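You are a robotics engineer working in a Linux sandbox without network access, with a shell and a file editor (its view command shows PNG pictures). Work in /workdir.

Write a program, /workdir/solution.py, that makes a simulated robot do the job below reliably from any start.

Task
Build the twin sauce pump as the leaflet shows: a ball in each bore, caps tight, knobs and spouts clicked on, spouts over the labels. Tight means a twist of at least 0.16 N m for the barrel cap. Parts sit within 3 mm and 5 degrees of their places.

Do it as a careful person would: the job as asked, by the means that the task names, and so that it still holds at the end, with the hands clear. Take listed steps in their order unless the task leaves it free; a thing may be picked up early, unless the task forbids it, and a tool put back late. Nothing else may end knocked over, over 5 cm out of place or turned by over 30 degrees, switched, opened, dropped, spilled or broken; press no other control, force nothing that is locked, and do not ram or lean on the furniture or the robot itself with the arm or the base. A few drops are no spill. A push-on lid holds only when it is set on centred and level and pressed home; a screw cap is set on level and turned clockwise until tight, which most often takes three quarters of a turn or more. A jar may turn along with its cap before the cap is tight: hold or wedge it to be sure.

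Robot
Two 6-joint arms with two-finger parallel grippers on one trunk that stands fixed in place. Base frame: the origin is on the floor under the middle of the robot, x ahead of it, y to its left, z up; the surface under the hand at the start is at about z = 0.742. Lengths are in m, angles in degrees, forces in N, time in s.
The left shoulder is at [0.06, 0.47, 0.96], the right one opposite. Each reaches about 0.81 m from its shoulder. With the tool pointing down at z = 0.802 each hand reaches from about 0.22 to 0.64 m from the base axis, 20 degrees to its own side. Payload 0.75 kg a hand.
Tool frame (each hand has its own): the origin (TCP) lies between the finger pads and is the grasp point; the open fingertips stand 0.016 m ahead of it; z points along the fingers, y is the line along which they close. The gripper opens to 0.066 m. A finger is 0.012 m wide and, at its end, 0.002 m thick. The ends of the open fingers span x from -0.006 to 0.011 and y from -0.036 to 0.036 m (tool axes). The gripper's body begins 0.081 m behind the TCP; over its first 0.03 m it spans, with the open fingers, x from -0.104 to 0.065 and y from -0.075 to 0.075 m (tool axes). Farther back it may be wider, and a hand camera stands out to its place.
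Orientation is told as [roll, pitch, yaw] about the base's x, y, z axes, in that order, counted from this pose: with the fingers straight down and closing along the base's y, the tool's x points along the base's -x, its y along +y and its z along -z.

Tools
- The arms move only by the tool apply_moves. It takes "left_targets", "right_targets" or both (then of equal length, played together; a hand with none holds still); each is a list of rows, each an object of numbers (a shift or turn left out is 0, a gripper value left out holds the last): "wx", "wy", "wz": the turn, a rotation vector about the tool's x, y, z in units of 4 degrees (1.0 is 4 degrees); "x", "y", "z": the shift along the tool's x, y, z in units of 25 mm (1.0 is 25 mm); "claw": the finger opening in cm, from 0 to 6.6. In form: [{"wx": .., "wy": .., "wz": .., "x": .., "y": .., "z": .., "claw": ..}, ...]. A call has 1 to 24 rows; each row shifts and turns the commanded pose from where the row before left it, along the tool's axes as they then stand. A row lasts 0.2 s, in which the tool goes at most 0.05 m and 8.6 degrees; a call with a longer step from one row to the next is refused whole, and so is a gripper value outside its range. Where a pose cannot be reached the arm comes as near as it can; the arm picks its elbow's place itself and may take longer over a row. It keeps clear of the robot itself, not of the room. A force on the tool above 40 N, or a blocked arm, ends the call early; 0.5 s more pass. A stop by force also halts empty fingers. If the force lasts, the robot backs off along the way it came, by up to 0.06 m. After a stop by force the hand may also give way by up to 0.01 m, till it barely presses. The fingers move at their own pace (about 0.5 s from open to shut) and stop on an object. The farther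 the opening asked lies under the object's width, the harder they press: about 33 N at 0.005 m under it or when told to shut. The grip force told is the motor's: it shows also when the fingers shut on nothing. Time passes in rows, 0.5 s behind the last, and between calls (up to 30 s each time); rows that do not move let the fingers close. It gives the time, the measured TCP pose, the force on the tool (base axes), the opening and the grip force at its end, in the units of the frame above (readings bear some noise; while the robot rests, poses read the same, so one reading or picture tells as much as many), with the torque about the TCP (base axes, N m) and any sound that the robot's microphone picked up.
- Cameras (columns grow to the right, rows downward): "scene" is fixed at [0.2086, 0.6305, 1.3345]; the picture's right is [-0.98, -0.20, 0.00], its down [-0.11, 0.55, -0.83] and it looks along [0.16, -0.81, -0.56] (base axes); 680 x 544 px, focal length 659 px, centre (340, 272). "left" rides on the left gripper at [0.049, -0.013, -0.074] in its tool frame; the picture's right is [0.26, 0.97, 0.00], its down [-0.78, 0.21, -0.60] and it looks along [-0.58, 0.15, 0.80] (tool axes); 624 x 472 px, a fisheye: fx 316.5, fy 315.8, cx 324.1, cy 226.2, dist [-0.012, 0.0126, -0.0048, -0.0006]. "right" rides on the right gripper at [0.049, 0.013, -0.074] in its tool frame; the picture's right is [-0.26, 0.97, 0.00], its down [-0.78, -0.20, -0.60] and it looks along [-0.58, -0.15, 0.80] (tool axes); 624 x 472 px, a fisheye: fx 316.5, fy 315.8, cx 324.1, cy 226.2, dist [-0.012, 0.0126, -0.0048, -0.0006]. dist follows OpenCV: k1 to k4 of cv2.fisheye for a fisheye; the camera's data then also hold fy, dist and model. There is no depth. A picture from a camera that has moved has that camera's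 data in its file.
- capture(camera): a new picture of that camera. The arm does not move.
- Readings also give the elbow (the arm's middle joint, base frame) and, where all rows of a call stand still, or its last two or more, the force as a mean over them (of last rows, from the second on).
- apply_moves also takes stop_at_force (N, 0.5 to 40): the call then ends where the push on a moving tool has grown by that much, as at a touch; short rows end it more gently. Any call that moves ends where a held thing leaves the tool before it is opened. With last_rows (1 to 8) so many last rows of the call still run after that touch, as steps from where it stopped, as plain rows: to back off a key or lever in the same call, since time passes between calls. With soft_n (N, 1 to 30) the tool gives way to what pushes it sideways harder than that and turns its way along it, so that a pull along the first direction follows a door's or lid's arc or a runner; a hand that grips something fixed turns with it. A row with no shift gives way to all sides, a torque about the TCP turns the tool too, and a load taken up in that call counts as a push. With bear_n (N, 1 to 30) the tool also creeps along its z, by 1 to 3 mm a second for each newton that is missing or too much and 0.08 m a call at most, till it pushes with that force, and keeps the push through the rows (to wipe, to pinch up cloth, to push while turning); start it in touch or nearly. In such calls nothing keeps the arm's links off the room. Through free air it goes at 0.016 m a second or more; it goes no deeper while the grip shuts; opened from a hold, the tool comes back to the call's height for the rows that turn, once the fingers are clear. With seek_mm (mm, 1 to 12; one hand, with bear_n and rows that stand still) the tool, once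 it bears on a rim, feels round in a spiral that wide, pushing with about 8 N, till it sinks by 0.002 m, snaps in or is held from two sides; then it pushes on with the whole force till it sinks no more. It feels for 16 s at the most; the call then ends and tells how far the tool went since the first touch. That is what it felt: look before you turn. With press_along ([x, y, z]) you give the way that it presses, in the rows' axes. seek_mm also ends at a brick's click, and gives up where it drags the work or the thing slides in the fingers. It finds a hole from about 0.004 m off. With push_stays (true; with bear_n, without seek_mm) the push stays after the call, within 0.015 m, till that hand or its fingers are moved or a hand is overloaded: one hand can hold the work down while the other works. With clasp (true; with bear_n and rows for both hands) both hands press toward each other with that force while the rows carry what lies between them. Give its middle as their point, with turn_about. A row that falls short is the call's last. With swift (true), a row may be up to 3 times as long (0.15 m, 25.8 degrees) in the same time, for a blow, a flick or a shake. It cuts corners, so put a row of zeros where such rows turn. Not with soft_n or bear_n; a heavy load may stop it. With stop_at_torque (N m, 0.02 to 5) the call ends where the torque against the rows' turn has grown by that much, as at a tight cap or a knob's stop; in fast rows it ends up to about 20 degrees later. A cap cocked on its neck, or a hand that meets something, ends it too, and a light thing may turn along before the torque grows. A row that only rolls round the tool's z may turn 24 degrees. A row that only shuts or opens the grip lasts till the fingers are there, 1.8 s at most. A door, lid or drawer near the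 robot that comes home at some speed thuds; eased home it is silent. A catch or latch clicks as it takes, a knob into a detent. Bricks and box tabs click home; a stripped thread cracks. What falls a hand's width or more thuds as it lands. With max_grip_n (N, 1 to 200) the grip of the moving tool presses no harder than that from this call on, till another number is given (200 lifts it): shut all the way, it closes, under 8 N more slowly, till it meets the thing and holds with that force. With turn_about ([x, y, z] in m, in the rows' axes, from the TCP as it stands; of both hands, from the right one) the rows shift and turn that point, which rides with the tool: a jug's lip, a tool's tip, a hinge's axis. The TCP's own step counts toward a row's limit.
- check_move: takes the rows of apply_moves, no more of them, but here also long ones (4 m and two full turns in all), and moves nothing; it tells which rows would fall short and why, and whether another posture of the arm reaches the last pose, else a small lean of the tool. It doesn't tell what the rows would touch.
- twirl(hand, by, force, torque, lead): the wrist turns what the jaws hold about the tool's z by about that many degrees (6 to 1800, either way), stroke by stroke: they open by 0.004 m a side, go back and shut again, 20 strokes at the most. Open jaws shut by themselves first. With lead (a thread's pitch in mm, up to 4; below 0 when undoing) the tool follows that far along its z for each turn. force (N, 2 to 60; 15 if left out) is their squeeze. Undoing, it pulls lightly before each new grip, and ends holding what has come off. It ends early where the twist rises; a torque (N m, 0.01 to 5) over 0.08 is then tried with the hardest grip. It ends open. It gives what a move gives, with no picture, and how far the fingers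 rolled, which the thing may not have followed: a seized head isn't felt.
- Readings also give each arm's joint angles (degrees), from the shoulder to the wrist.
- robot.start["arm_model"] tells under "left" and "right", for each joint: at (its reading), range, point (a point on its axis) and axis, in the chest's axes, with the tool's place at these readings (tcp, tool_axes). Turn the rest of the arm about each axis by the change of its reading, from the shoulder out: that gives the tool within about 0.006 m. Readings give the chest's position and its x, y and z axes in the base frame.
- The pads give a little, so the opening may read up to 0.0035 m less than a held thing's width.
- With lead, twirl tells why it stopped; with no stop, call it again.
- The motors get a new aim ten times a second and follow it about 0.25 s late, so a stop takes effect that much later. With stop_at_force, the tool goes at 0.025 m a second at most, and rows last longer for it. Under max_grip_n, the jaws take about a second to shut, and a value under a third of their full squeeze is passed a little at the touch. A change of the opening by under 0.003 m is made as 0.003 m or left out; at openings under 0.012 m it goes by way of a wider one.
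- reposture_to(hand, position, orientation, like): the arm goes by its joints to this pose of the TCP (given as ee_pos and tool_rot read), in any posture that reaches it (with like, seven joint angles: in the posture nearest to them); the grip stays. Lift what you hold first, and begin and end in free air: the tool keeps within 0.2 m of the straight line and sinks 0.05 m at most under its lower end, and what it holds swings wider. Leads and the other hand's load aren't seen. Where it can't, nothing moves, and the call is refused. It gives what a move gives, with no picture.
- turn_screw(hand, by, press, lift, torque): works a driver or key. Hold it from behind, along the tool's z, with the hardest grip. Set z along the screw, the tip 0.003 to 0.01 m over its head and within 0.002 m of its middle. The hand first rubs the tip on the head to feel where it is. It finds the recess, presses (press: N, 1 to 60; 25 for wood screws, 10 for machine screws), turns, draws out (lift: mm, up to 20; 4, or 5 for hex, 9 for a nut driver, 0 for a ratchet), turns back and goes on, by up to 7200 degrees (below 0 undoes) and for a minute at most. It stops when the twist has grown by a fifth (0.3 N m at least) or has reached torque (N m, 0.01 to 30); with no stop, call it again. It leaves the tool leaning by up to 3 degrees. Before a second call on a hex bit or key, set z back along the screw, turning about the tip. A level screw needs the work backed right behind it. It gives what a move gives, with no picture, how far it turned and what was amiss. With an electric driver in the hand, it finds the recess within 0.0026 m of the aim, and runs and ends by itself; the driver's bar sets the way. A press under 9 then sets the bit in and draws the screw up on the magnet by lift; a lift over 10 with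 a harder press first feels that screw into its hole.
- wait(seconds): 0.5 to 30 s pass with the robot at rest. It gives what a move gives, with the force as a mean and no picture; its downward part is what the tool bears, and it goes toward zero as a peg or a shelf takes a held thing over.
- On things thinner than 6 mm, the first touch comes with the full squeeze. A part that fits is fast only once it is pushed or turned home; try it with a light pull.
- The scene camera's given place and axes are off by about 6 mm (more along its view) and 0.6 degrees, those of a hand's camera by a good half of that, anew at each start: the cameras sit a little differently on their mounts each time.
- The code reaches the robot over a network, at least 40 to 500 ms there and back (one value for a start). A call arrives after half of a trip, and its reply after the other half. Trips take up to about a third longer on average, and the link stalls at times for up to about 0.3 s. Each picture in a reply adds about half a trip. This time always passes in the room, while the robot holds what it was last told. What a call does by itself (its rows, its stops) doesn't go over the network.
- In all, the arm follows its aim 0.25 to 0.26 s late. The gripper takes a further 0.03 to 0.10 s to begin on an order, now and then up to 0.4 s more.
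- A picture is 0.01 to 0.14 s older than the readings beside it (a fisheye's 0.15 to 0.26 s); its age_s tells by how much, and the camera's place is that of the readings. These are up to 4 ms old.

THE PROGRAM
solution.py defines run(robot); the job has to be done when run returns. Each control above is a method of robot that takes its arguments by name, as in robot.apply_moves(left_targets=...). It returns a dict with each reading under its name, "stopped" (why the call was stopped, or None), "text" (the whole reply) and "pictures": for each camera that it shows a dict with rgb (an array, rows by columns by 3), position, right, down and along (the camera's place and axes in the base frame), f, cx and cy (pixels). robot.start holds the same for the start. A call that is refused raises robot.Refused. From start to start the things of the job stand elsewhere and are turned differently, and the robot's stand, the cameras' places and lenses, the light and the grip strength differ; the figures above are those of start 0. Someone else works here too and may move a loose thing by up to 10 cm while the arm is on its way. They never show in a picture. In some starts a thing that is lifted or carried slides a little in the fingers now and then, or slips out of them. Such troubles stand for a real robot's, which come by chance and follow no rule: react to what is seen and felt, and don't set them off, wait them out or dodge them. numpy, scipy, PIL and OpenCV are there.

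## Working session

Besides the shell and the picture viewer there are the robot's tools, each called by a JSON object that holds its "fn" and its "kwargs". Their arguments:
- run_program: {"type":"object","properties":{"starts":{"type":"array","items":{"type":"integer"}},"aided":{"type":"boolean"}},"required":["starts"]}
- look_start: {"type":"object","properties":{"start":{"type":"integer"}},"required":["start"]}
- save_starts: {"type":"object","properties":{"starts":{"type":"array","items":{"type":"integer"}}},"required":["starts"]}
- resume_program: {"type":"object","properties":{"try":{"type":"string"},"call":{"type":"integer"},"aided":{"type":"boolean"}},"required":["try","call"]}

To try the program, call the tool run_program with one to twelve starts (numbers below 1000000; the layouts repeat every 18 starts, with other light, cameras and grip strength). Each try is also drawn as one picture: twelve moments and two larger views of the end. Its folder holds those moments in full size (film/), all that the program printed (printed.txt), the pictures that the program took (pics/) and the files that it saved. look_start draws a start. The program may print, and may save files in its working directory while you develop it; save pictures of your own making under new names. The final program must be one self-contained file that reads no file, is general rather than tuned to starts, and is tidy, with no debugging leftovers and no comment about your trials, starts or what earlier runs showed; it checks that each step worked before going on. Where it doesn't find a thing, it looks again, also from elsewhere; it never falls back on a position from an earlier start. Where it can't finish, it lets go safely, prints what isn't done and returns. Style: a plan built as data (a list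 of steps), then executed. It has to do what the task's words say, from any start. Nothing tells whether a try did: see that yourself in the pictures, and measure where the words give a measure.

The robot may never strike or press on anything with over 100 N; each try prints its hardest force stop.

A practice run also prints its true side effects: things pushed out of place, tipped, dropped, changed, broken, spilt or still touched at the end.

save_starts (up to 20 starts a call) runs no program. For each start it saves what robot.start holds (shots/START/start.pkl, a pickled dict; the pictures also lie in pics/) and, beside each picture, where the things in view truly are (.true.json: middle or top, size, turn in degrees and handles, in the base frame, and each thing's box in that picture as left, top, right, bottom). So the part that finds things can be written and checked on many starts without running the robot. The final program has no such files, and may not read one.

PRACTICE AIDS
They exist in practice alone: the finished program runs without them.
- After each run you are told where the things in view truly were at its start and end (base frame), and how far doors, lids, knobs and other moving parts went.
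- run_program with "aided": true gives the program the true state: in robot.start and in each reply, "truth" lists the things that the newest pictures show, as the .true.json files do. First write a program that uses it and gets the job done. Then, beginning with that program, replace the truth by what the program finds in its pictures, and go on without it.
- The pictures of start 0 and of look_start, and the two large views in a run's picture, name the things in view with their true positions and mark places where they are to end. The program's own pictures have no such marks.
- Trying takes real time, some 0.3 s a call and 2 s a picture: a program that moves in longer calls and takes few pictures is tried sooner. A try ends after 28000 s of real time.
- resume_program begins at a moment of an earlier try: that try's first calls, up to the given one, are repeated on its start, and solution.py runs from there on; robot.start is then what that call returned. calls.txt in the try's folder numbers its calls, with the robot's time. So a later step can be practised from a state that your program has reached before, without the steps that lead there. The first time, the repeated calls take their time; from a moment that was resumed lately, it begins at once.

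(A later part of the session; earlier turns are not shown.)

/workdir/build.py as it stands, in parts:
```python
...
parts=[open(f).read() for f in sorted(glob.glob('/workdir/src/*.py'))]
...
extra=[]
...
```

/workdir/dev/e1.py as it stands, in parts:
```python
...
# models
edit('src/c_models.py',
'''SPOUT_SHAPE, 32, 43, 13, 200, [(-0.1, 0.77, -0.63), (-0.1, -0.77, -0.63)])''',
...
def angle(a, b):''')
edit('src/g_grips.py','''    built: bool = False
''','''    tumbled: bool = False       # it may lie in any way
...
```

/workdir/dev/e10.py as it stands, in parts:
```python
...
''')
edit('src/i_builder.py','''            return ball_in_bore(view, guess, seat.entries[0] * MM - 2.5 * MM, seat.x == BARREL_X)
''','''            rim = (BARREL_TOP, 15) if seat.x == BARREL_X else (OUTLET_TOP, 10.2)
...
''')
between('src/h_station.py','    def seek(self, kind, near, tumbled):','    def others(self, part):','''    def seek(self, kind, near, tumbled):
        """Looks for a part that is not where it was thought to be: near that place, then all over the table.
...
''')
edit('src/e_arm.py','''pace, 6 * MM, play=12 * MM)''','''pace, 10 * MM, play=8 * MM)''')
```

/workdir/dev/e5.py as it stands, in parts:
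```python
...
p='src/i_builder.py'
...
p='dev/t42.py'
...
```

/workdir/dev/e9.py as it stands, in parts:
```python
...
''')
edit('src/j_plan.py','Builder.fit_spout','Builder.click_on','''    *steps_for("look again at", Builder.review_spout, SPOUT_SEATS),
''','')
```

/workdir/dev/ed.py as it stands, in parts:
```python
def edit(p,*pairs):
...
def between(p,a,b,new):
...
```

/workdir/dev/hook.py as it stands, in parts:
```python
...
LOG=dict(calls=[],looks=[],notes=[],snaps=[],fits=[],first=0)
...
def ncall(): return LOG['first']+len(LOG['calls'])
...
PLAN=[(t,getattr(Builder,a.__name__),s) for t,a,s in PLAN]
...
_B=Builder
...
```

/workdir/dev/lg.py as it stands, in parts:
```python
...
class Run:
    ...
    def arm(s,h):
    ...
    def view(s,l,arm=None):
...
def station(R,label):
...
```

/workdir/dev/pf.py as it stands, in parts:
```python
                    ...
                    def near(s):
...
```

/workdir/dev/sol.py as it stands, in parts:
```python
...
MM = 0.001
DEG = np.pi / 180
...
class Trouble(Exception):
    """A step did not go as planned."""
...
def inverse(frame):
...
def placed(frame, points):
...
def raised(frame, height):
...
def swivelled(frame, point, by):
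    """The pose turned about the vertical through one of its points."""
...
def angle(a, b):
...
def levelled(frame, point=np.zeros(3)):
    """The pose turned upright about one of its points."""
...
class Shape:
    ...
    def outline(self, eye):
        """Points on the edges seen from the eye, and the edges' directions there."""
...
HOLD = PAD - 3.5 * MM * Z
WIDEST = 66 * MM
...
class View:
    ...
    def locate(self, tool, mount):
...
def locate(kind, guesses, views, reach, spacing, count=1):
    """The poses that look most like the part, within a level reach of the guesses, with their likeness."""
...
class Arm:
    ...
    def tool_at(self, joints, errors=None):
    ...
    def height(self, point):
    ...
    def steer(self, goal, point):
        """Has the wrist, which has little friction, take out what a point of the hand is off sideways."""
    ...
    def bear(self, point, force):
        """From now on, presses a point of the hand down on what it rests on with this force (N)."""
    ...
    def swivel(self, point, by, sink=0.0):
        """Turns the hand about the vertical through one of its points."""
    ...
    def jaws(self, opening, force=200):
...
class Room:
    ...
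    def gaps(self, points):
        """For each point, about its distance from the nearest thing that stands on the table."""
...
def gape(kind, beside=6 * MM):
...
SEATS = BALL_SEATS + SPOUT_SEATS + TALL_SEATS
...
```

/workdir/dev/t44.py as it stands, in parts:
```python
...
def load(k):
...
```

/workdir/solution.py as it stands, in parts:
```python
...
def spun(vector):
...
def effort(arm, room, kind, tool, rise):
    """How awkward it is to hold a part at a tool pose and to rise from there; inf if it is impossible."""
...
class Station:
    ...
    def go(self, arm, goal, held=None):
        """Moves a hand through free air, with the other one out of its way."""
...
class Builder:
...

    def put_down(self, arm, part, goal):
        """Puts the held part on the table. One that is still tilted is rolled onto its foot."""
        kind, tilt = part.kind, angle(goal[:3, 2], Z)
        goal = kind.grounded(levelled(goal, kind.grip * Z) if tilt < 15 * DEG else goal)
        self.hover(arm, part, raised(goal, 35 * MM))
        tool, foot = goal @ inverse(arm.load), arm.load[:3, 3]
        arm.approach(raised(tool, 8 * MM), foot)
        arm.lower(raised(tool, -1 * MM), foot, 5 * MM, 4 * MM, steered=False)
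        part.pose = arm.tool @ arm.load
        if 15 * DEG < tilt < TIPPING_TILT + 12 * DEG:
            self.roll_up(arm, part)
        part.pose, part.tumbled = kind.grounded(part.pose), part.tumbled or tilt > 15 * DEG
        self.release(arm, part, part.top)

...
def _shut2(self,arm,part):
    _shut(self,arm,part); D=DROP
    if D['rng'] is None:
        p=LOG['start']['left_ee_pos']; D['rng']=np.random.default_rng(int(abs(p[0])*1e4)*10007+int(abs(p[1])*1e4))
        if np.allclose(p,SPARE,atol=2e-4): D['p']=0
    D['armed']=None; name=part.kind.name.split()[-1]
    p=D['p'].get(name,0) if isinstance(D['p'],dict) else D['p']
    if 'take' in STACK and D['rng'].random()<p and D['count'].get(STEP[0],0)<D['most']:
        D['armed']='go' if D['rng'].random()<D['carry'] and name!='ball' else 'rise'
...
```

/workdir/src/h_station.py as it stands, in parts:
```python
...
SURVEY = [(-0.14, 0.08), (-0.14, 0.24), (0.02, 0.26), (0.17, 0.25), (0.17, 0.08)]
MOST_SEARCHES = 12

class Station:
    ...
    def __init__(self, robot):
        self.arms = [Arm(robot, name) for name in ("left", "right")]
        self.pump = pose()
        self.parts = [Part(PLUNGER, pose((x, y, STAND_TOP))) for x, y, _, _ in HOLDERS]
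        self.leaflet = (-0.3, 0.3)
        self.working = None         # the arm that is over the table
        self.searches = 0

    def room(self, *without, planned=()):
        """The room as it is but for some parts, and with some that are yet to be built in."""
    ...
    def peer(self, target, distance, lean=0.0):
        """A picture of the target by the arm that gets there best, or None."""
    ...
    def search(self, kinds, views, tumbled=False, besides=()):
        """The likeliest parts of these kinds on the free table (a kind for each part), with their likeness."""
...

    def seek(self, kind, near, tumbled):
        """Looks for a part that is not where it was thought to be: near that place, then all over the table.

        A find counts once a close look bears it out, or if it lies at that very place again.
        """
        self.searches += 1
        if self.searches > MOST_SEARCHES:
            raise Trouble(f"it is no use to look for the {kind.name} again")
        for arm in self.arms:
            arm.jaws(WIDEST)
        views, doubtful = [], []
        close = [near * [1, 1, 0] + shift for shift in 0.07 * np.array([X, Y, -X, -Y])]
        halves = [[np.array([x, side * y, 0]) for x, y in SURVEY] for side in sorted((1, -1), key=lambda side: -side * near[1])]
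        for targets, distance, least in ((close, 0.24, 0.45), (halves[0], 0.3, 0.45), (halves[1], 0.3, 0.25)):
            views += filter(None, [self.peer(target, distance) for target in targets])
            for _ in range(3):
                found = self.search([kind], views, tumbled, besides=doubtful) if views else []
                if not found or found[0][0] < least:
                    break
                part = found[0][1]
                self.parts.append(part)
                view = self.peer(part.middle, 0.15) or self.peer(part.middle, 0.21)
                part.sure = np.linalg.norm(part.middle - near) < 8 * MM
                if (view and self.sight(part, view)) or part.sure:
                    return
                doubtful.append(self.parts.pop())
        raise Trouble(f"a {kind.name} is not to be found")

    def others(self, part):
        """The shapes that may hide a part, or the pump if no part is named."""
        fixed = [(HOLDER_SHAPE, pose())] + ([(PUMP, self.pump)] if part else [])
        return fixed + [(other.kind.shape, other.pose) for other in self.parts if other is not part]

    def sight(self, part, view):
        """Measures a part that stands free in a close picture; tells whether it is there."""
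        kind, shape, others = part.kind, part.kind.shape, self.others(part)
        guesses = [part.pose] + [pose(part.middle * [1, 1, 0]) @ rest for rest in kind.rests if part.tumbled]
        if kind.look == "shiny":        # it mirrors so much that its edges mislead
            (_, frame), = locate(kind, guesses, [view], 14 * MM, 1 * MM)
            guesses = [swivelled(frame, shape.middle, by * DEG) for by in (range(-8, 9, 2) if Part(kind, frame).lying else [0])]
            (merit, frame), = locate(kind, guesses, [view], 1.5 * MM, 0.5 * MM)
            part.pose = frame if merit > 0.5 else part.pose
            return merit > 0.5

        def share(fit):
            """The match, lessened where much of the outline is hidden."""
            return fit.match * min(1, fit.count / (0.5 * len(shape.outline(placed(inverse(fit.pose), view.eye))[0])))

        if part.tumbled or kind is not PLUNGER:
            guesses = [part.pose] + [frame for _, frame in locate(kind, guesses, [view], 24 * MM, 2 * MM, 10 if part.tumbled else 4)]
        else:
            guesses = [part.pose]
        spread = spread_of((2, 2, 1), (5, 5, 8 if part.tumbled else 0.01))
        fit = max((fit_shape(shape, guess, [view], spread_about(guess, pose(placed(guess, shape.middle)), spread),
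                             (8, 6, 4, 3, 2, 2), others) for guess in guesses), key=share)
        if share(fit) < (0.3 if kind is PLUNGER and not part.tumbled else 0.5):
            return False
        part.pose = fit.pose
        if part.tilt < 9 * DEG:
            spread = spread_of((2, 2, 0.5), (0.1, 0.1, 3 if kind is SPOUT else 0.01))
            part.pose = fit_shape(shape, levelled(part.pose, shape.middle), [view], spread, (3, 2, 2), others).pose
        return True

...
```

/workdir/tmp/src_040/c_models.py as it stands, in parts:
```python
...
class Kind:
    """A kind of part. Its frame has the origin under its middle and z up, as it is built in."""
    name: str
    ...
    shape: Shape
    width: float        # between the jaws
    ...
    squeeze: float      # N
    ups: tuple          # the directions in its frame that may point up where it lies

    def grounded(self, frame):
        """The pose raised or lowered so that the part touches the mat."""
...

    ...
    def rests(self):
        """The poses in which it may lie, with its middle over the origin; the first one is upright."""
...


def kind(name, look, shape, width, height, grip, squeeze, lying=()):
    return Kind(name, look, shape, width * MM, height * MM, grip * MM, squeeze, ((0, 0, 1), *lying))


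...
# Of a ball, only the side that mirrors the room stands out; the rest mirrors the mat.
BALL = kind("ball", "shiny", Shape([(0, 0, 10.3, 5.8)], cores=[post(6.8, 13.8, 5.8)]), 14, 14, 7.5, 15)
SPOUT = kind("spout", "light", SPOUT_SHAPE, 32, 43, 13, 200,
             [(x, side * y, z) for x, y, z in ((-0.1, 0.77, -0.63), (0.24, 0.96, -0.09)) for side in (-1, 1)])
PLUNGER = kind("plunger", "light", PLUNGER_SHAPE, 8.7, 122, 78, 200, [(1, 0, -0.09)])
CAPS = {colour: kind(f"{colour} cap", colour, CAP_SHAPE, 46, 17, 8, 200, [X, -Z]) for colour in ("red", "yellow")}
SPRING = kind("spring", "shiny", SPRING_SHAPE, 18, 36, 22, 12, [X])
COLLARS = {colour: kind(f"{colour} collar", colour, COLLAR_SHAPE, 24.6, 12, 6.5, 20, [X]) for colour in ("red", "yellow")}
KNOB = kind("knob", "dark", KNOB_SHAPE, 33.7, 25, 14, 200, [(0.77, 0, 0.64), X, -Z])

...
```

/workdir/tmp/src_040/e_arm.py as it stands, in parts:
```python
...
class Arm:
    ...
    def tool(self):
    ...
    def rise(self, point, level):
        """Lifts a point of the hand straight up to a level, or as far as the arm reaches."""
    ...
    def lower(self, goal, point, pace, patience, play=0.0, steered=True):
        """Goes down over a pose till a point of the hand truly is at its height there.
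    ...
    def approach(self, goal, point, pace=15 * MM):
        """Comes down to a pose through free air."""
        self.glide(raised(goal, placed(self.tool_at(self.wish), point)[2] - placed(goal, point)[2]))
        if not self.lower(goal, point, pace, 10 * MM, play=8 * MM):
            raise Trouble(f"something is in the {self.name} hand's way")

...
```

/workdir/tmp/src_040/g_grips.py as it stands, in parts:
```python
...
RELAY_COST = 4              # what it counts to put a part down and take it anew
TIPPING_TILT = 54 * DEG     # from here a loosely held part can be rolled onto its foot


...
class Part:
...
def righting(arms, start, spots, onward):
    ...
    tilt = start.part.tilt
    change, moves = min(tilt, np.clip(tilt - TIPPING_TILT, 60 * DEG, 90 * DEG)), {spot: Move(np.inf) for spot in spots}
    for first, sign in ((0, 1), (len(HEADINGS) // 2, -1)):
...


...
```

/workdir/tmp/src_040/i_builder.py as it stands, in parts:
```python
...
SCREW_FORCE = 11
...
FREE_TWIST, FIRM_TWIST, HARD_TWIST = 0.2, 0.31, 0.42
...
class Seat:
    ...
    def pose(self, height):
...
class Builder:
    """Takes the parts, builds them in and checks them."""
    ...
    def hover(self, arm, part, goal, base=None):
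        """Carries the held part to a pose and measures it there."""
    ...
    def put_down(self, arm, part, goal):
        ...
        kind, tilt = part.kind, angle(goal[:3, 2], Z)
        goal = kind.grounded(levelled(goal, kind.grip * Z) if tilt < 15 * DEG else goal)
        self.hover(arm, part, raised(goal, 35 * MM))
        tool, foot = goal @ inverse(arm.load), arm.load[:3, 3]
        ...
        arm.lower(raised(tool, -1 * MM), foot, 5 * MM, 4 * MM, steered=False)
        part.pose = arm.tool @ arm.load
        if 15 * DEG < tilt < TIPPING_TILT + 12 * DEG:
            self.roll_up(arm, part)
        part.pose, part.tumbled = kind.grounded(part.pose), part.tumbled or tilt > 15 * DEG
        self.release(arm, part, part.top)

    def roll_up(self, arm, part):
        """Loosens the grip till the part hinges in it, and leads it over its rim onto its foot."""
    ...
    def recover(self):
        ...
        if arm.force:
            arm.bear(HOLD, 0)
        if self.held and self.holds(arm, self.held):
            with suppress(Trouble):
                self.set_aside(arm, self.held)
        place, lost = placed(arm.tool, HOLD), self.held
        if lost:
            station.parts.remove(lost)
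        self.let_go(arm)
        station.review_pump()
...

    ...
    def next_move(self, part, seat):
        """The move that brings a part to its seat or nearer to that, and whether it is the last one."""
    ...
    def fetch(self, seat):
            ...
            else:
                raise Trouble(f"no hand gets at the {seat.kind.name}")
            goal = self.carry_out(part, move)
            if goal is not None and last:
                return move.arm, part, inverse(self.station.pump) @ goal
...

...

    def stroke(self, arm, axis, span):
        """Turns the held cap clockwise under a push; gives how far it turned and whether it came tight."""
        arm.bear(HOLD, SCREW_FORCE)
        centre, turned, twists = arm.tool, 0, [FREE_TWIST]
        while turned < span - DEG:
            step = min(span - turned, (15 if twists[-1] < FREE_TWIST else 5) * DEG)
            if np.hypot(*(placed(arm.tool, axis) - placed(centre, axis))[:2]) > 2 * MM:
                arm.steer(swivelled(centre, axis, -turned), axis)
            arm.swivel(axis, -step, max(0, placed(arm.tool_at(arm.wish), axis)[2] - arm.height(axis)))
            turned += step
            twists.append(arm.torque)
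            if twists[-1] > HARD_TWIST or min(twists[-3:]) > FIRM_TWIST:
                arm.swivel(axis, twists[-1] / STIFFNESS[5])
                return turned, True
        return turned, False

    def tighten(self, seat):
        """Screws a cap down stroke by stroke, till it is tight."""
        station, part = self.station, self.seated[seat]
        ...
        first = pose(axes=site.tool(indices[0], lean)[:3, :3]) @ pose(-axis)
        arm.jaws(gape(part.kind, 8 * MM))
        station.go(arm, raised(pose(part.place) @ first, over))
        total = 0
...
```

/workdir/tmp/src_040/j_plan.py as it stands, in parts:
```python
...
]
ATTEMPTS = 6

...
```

```bash
cd /workdir/dev && python3 - <<'EOF'
from ed import *
edit('src/h_station.py','''            """The match, lessened where much of the outline is hidden."""
            return fit.match * min(1, fit.count / (0.5 * len(shape.outline(placed(inverse(fit.pose), view.eye))[0])))
''','''            """The match, lessened where much of the outline is hidden. A squat part mostly stands on its foot."""
            odds = 0.8 if kind.width > kind.height and Part(kind, fit.pose).lying else 1
            return odds * fit.match * min(1, fit.count / (0.5 * len(shape.outline(placed(inverse(fit.pose), view.eye))[0])))
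''','''        if part.tumbled or kind is not PLUNGER:
            guesses = [part.pose] + [frame for _, frame in locate(kind, guesses, [view], 24 * MM, 2 * MM, 10 if part.tumbled else 4)]
        else:
            guesses = [part.pose]
''','''        if part.tumbled or kind is not PLUNGER:
            guesses = [part.pose] + [frame for _, frame in locate(kind, guesses, [view], 24 * MM, 2 * MM, 10 if part.tumbled else 4)]
''','''            (_, frame), = locate(kind, guesses, [view], 14 * MM, 1 * MM)
''','''            guesses = [guess for guess in guesses if guess[:3, 2] @ part.pose[:3, 2] > -0.2]       # both ends look alike
            (_, frame), = locate(kind, guesses, [view], 14 * MM, 1 * MM)
''')
edit('src/c_models.py','''    ups: tuple          # the directions in its frame that may point up where it lies
''','''    steady: float       # the tilt from which it can be brought onto its foot
    ups: tuple          # the directions in its frame that may point up where it lies
''','''def kind(name, look, shape, width, height, grip, squeeze, lying=()):
    return Kind(name, look, shape, width * MM, height * MM, grip * MM, squeeze, ((0, 0, 1), *lying))''',
'''def kind(name, look, shape, width, height, grip, squeeze, steady, lying=()):
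    return Kind(name, look, shape, width * MM, height * MM, grip * MM, squeeze, steady * DEG, ((0, 0, 1), *lying))''',
'14, 14, 7.5, 15)','14, 14, 7.5, 15, 0)','32, 43, 13, 200,','32, 43, 13, 200, 54,','8.7, 122, 78, 200, ','8.7, 122, 78, 200, 5, ',
'46, 17, 8, 200, ','46, 17, 8, 200, 30, ','18, 36, 22, 12, ','18, 36, 22, 12, 8, ','24.6, 12, 6.5, 20, ','24.6, 12, 6.5, 20, 30, ','33.7, 25, 14, 200, ','33.7, 25, 14, 200, 12, ')
edit('src/g_grips.py','''TIPPING_TILT = 54 * DEG     # from here a loosely held part can be rolled onto its foot
''','','''np.clip(tilt - TIPPING_TILT, 60 * DEG, 90 * DEG)''','''np.clip(tilt - start.kind.steady, 60 * DEG, 90 * DEG)''')
edit('src/i_builder.py','if 15 * DEG < tilt < TIPPING_TILT + 12 * DEG:','if 15 * DEG < tilt < kind.steady + 12 * DEG:',
'''        goal = kind.grounded(levelled(goal, kind.grip * Z) if tilt < 15 * DEG else goal)
''','''        goal = kind.grounded(levelled(goal, kind.grip * Z) if tilt < 15 * DEG else goal)
''')
EOF
cd .. && python3 build.py hook.py drop.py && cd dev && cat > b7.py <<'EOF'
# feasibility of righting from random places
from lg import *
import sys,sol
name,label,word,n=sys.argv[1],int(sys.argv[2]),sys.argv[3],int(sys.argv[4])
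R=Run(name+'/'); rng=np.random.default_rng(1)
seat=[s for s in SEATS if word in s.kind.name][0]; kind=seat.kind
for i in range(n):
    st=station(R,label); b=Builder.__new__(Builder); b.station=st; b.arms=st.arms
    part=[p for p in st.parts if p.kind is kind and not p.built][0]; st.parts.remove(part); room=st.room()
    while True:
        c=np.r_[rng.uniform(-0.17,0.1),rng.uniform(-0.27,0.27),0]; part.pose=pose(c)@kind.rests[1+rng.integers(len(kind.rests)-1)]
        if room.gaps(placed(part.pose,kind.shape.skin)).min()>3*MM: break
    st.parts.append(part); out=[]; t=time.time()
    for _ in range(4):
        move,last=b.next_move(part,seat)
        if move.cost==np.inf: out.append('INF'); break
        goal=move.setting@inverse(move.taking)@part.pose; tilt=angle(goal[:3,2],Z)/DEG
        out.append('%s c%.1f lean %.0f>%.0f tilt %.0f'%(move.arm.name[0],move.cost,angle(move.taking[:3,2],-Z)/DEG,angle(move.setting[:3,2],-Z)/DEG,tilt))
        if last or tilt<kind.steady/DEG+12: break
        part.pose=kind.grounded(goal)
    print((c[:2]/MM).round(),' | '.join(out),'%.0fs'%(time.time()-t),flush=True)
EOF
(python3 b7.py 042_start113 12 spring 14 > ../tmp/b7a.txt 2>&1 &); python3 b7.py 042_start207 12 spring 14; sleep 10; echo; cat ../tmp/b7a.txt; cat ../tmp/b5.txt | tail -n +10
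```

```text
[-32. 243.] l c12.6 lean 14>14 tilt 90 | l c0.8 lean 40>42 tilt 8 12s
[  86. -102.] r c13.6 lean 36>36 tilt 90 | l c1.9 lean 40>42 tilt 8 13s
[-56. 177.] l c6.4 lean 33>49 tilt 8 5s
[ -22. -255.] r c7.7 lean 0>0 tilt 90 | l c1.9 lean 40>42 tilt 8 9s
[ -48. -198.] r c2.0 lean 46>36 tilt 8 6s
[-115. -128.] r c1.1 lean 40>42 tilt 8 6s
[  33. -119.] r c9.1 lean 14>14 tilt 90 | l c1.9 lean 40>42 tilt 8 11s
[-127.  254.] l c1.7 lean 40>42 tilt 8 7s
[ -31. -207.] r c1.3 lean 46>36 tilt 8 6s
[  78. -249.] r c12.3 lean 17>17 tilt 90 | r c3.2 lean 33>49 tilt 8 11s
[  3. 190.] l c2.6 lean 40>42 tilt 8 3s
[-100.  184.] l c0.7 lean 40>42 tilt 8 4s
[-130.  173.] l c2.8 lean 40>42 tilt 8 4s
[ 14. 155.] l c2.0 lean 33>49 tilt 8 3s

[  86. -102.] r c5.6 lean 40>42 tilt 8 8s
[-56. 177.] l c7.6 lean 0>0 tilt 90 | r c1.6 lean 40>42 tilt 8 17s
[  33. -119.] r c11.5 lean 22>22 tilt 90 | r c1.8 lean 40>42 tilt 8 14s
[-127.  254.] l c1.6 lean 40>42 tilt 8 6s
[  78. -249.] r c12.2 lean 17>17 tilt 90 | l c5.0 lean 40>42 tilt 8 10s
[  3. 190.] l c3.5 lean 40>42 tilt 8 4s
[-100.  184.] l c1.5 lean 40>42 tilt 8 4s
[-130.  173.] l c1.8 lean 40>42 tilt 8 4s
[ 14. 155.] l c2.2 lean 40>42 tilt 8 5s
[  47. -167.] r c2.0 lean 40>42 tilt 8 5s
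[-148.  192.] l c1.6 lean 40>42 tilt 8 6s
[ -96. -266.] r c1.6 lean 40>42 tilt 8 6s
[ 24. 181.] l c3.5 lean 33>49 tilt 8 4s
[ -94. -154.] r c8.0 lean 10>10 tilt 90 | l c5.0 lean 40>42 tilt 8 8s
039_start34 16 k0:2 k1:1 0.81 0.66 []
039_start35 16 k0:2 k1:1 0.75 0.67 []
042_start113 16 k0:2 k1:3 0.75 0.74 []
042_start200 16 k0:3 k1:3 0.79 0.77 []
042_start205 16 k1:2 k0:3 0.77 0.68 []
042_start207 16 k1:2 k0:2 0.75 0.73 []
042_start210 16 k1:2 k0:2 0.68 0.60 []
042_start214 16 k0:2 k1:3 0.81 0.68 []
042_start216 16 k1:3 k0:2 0.75 0.74 []
```

```bash
cd /workdir/dev && python3 - <<'EOF'
from ed import *
between('src/i_builder.py','    def stroke(self','    def tighten','''    def stroke(self, arm, axis, span):
        """Turns the held cap clockwise under a push; gives how far it turned and whether it came tight."""
        bias = arm.bias.copy()
        arm.bear(HOLD, SCREW_FORCE)
        centre, turned, twists, tight = arm.tool, 0, [FREE_TWIST], False
        while turned < span - DEG and not tight:
            step = min(span - turned, (15 if twists[-1] < FREE_TWIST else 5) * DEG)
            if np.hypot(*(placed(arm.tool, axis) - placed(centre, axis))[:2]) > 2 * MM:
                arm.steer(swivelled(centre, axis, -turned), axis)
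            arm.swivel(axis, -step, max(0, placed(arm.tool_at(arm.wish), axis)[2] - arm.height(axis)))
            turned += step
            twists.append(arm.torque)
            tight = twists[-1] > HARD_TWIST or min(twists[-3:]) > FIRM_TWIST
        arm.wish, arm.bias = arm.joints, bias       # the hand eases off right where it is, lest it drag the pump
        arm.bear(HOLD, 0)
        return turned, tight

''')
edit('src/i_builder.py','''            arm.bear(HOLD, 0)
            arm.jaws(gape(part.kind, 8 * MM))
''','''            arm.jaws(gape(part.kind, 8 * MM))
''','''        goal = kind.grounded(levelled(goal, kind.grip * Z) if tilt < 15 * DEG else goal)
        self.hover(arm, part, raised(goal, 35 * MM))
''','''        goal = kind.grounded(goal)
        self.hover(arm, part, raised(goal, 35 * MM))
''','''        part.pose = arm.tool @ arm.load
        if 15 * DEG < tilt < kind.steady + 12 * DEG:
            self.roll_up(arm, part)
''','''        part.pose = arm.tool @ arm.load
        if tilt < 15 * DEG:
            part.pose = levelled(part.pose)
        elif tilt < kind.steady + 12 * DEG:
            self.roll_up(arm, part)
''','''        if lost:
            station.seek(lost.kind, place, tumbled=True)
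''','''        if lost and not (lost.kind is PLUNGER and station.bears_out(lost)):     # it may have dropped back into its holder
            station.seek(lost.kind, place, tumbled=True)
''','''            else:
                raise Trouble(f"no hand gets at the {seat.kind.name}")
''','''            else:
                self.station.parts = [part for part in self.station.parts if not (part.tumbled and part.kind is seat.kind)]
                raise Trouble(f"no hand gets at the {seat.kind.name}")
''')
between('src/h_station.py','    def seek(self','    def others','''    def bears_out(self, part, sure=False):
        """Takes a close look where a part is thought to be, and notes the part if it is there."""
        self.parts.append(part)
        view = self.peer(part.middle, 0.15) or self.peer(part.middle, 0.21)
        part.sure = sure
        if not (view and self.sight(part, view)) and not sure:
            self.parts.pop()
        return part in self.parts

    def seek(self, kind, near, tumbled):
        """Looks for a part that is not where it was thought to be: near that place, then all over the table.

        A find counts once a close look bears it out, or if it is a good one at that very place again.
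        """
        if self.vain_searches >= MOST_VAIN_SEARCHES:
            raise Trouble(f"it is no use to look for the {kind.name} again")
        for arm in self.arms:
            arm.jaws(WIDEST)
        views, doubtful = [], []
        close = [near * [1, 1, 0] + shift for shift in 0.07 * np.array([X, Y, -X, -Y])]
        halves = [[np.array([x, side * y, 0]) for x, y in SURVEY] for side in sorted((1, -1), key=lambda side: -side * near[1])]
        for targets, distance, least in ((close, 0.24, 0.45), (halves[0], 0.3, 0.45), (halves[1], 0.3, 0.25)):
            views += filter(None, [self.peer(target, distance) for target in targets])
            for _ in range(3):
                found = self.search([kind], views, tumbled, besides=doubtful) if views else []
                if not found or found[0][0] < least:
                    break
                merit, part = found[0]
                if self.bears_out(part, sure=merit > 0.55 and np.linalg.norm(part.middle - near) < 8 * MM):
                    return
                doubtful.append(part)
        self.vain_searches += 1
        raise Trouble(f"a {kind.name} is not to be found")

''')
edit('src/h_station.py','MOST_SEARCHES = 12','MOST_VAIN_SEARCHES = 8','self.searches = 0','self.vain_searches = 0','0.3 if kind is PLUNGER and','0.35 if kind is PLUNGER and')
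edit('src/j_plan.py','ATTEMPTS = 6','ATTEMPTS = 8')
EOF
cd .. && python3 build.py hook.py drop.py && cd dev && python3 s3.py 042_start210 158 170 | cut -c1-190; python3 - <<'EOF'
from lg import *
# plunger shares in its holder over all runs
import sys
S=[]
for d in sorted(glob.glob('/workdir/runs/0[34]*/log.pkl')):
    L=pickle.load(open(d,'rb'))
    for f in L.get('fits',[]):
        if f['name']=='plunger' and f['stack'][-1]=='sight' and 'take' in f['stack'] and angle(f['guess'][:3,2],Z)<0.01 and abs(f['guess'][2,3]-0.012)<1e-6: S.append((round(f['match'],2),f['count'],d.split('/')[-2]))
print(len(S),sorted(S)[:10])
EOF
```

```text
158 r shut.jaws r4 hold [  75.8 -124.6    7.7] cmd- [-0.9 -0.4 -2.9] dq [ 0.1  0.2  0.1 -0.4 -0.2  0.1] op 13.6 F [-7 -6  4]   
159 r take.rise r8 hold [  73.3 -127.1   54.2] cmd- [ 5.1  3.6 21.9] dq [-0.  -1.8 -0.1 -0.5 -0.2  0.2] op 13.6 F [ 0  0 -7]   
160 r take.rise r3 hold [  73.4 -127.    62.6] cmd- [ 4.9  3.3 21.9] dq [ 0.  -1.8 -0.1 -0.6 -0.2  0.3] op 13.6 F [ 0  1 -7]   
161 r hover.go r13 hold [-20.7 -48.1  81.7] cmd- [-1.2 -3.  -3.8] dq [-0.1 -0.5  1.8  0.2 -1.2 -0.3] op 13.6 F [4 5 4]   
163 r slide_on.approach r2 hold [-20.8 -52.4  74.9] cmd- [ 1.7  0.9 16.1] dq [-0.  -2.2  1.6 -0.2 -1.2  0.2] op 13.6 F [14 20 -4]   
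164 r approach.lower r2 hold [-20.9 -53.2  70. ] cmd- [ 0.3 -0.2  5.1] dq [ 0.  -0.7  0.6 -0.2 -0.3  0.3] op 13.6 F [ 8 12 -1]   
165 r approach.lower r2 hold [-19.7 -50.8  70.9] cmd- [-0.7  0.   0.3] dq [ 0.  -0.4  0.8  0.2 -0.7 -0.2] op 13.6 F [1 2 2]   
166 r approach.lower r2 hold [-18.5 -49.2  71.3] cmd- [-2.  -1.6 -5.1] dq [ 0.  -0.   0.9  0.2 -0.7 -0.3] op 13.6 F [1 2 3]   
167 r approach.lower r3 hold [-19.4 -49.5  76.6] cmd- [ 2.5  3.1 22.2] dq [ 0.  -2.2  0.5 -0.1 -0.5  0.2] op 13.6 F [ 2  1 -7]   
168 r set_aside.rise r2 hold [-19.8 -50.   81.7] cmd- [ 3.   3.4 22.2] dq [-0.  -2.1  0.4 -0.1 -0.5  0.2] op 13.6 F [ 1  0 -7]   
169 r hover.go r14 hold [  63.5 -134.4   44.9] cmd- [-3.8 -1.5 -5.7] dq [ 0.2 -0.1  1.3 -0.3 -0.9 -0. ] op 13.6 F [2 1 4]   
74 [(np.float64(0.53), 175, '032_start12'), (np.float64(0.55), 175, '030_start3'), (np.float64(0.57), 175, '039_start29'), (np.float64(0.57), 177, '039_start19'), (np.float64(0.59), 175, '031_start13'), (np.float64(0.6), 176, '039_start23'), (np.float64(0.61), 175, '039_start20'), (np.float64(0.62), 175, '030_start2'), (np.float64(0.62), 175, '039_start34'), (np.float64(0.64), 165, '030_start6')]
```

```bash
cd /workdir/dev && python3 - <<'EOF'
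from ed import *
edit('src/e_arm.py','''        if not self.lower(goal, point, pace, 10 * MM, play=8 * MM):
''','''        if not any(self.lower(goal, point, pace, 10 * MM, play=8 * MM) for _ in range(2)):
''')
EOF
cat > topple.py <<'EOF'

# ---- dev: lays parts on their side, to practise picking them up ----
SKIP={1,2,3,4,5,6}
TOPPLE=dict(p={'spring':1,'plunger':0.5,'knob':0.6,'collar':0.5,'cap':0.15},done=set(),rng=None)
_ct2=carry_through
def carry_through(builder,step):
    return True if PLAN.index(step) in SKIP else _ct2(builder,step)
_take=_B.take
def _take2(self,arm,part,grip):
    ok=_take(self,arm,part,grip); T=TOPPLE; st=self.station; kind=part.kind
    if T['rng'] is None: p=LOG['start']['left_ee_pos']; T['rng']=np.random.default_rng(int(abs(p[0])*1e4)*10007+int(abs(p[1])*1e4))
    rng=T['rng']
    if not ok or STEP[0] in T['done'] or STEP[0]==7: return ok
    T['done'].add(STEP[0])
    if rng.random()>T['p'].get(kind.name.split()[-1],0): return ok
    room=st.room(part); tilt={'plunger':50,'spring':45}.get(kind.name,75)*DEG
    for _ in range(4000):
        c=np.r_[rng.uniform(-0.14,0.06),rng.uniform(-0.24,0.24),0]
        goal=raised(kind.grounded(pose(c)@spun(rng.uniform(0,7)*Z)@spun(tilt*Y)@spun(rng.uniform(0,7)*Z)),8*MM); tool=goal@inverse(arm.load)
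        if abs(tool[2,1])<0.25 and room.gaps(placed(goal,kind.shape.skin)*[1,1,0]).min()>25*MM and effort(arm,room,kind,tool,45*MM)<4: break
    else: print('   no topple',kind.name); return ok
    st.go(arm,raised(tool,40*MM),part); arm.approach(tool,HOLD)
    arm.jaws(gape(kind,12*MM)); arm.rise(HOLD,arm.height(HOLD)+45*MM); arm.jaws(0)
    print('   TOPPLE',kind.name,c/MM,'call',ncall()); raise Trouble('dropped')
_B.take=_take2
_pd=_B.put_down
def _pd2(self,arm,part,goal):
    print('   put_down',part.kind.name,'tilt %.0f>%.0f'%(part.tilt/DEG,angle(goal[:3,2],Z)/DEG),(goal[:2,3]/MM).round(),'call',ncall()); return _pd(self,arm,part,goal)
_B.put_down=_pd2
EOF
cd .. && python3 build.py hook.py topple.py && python3 -c "import ast;ast.parse(open('solution.py').read())"
```

```text
(no output)
```

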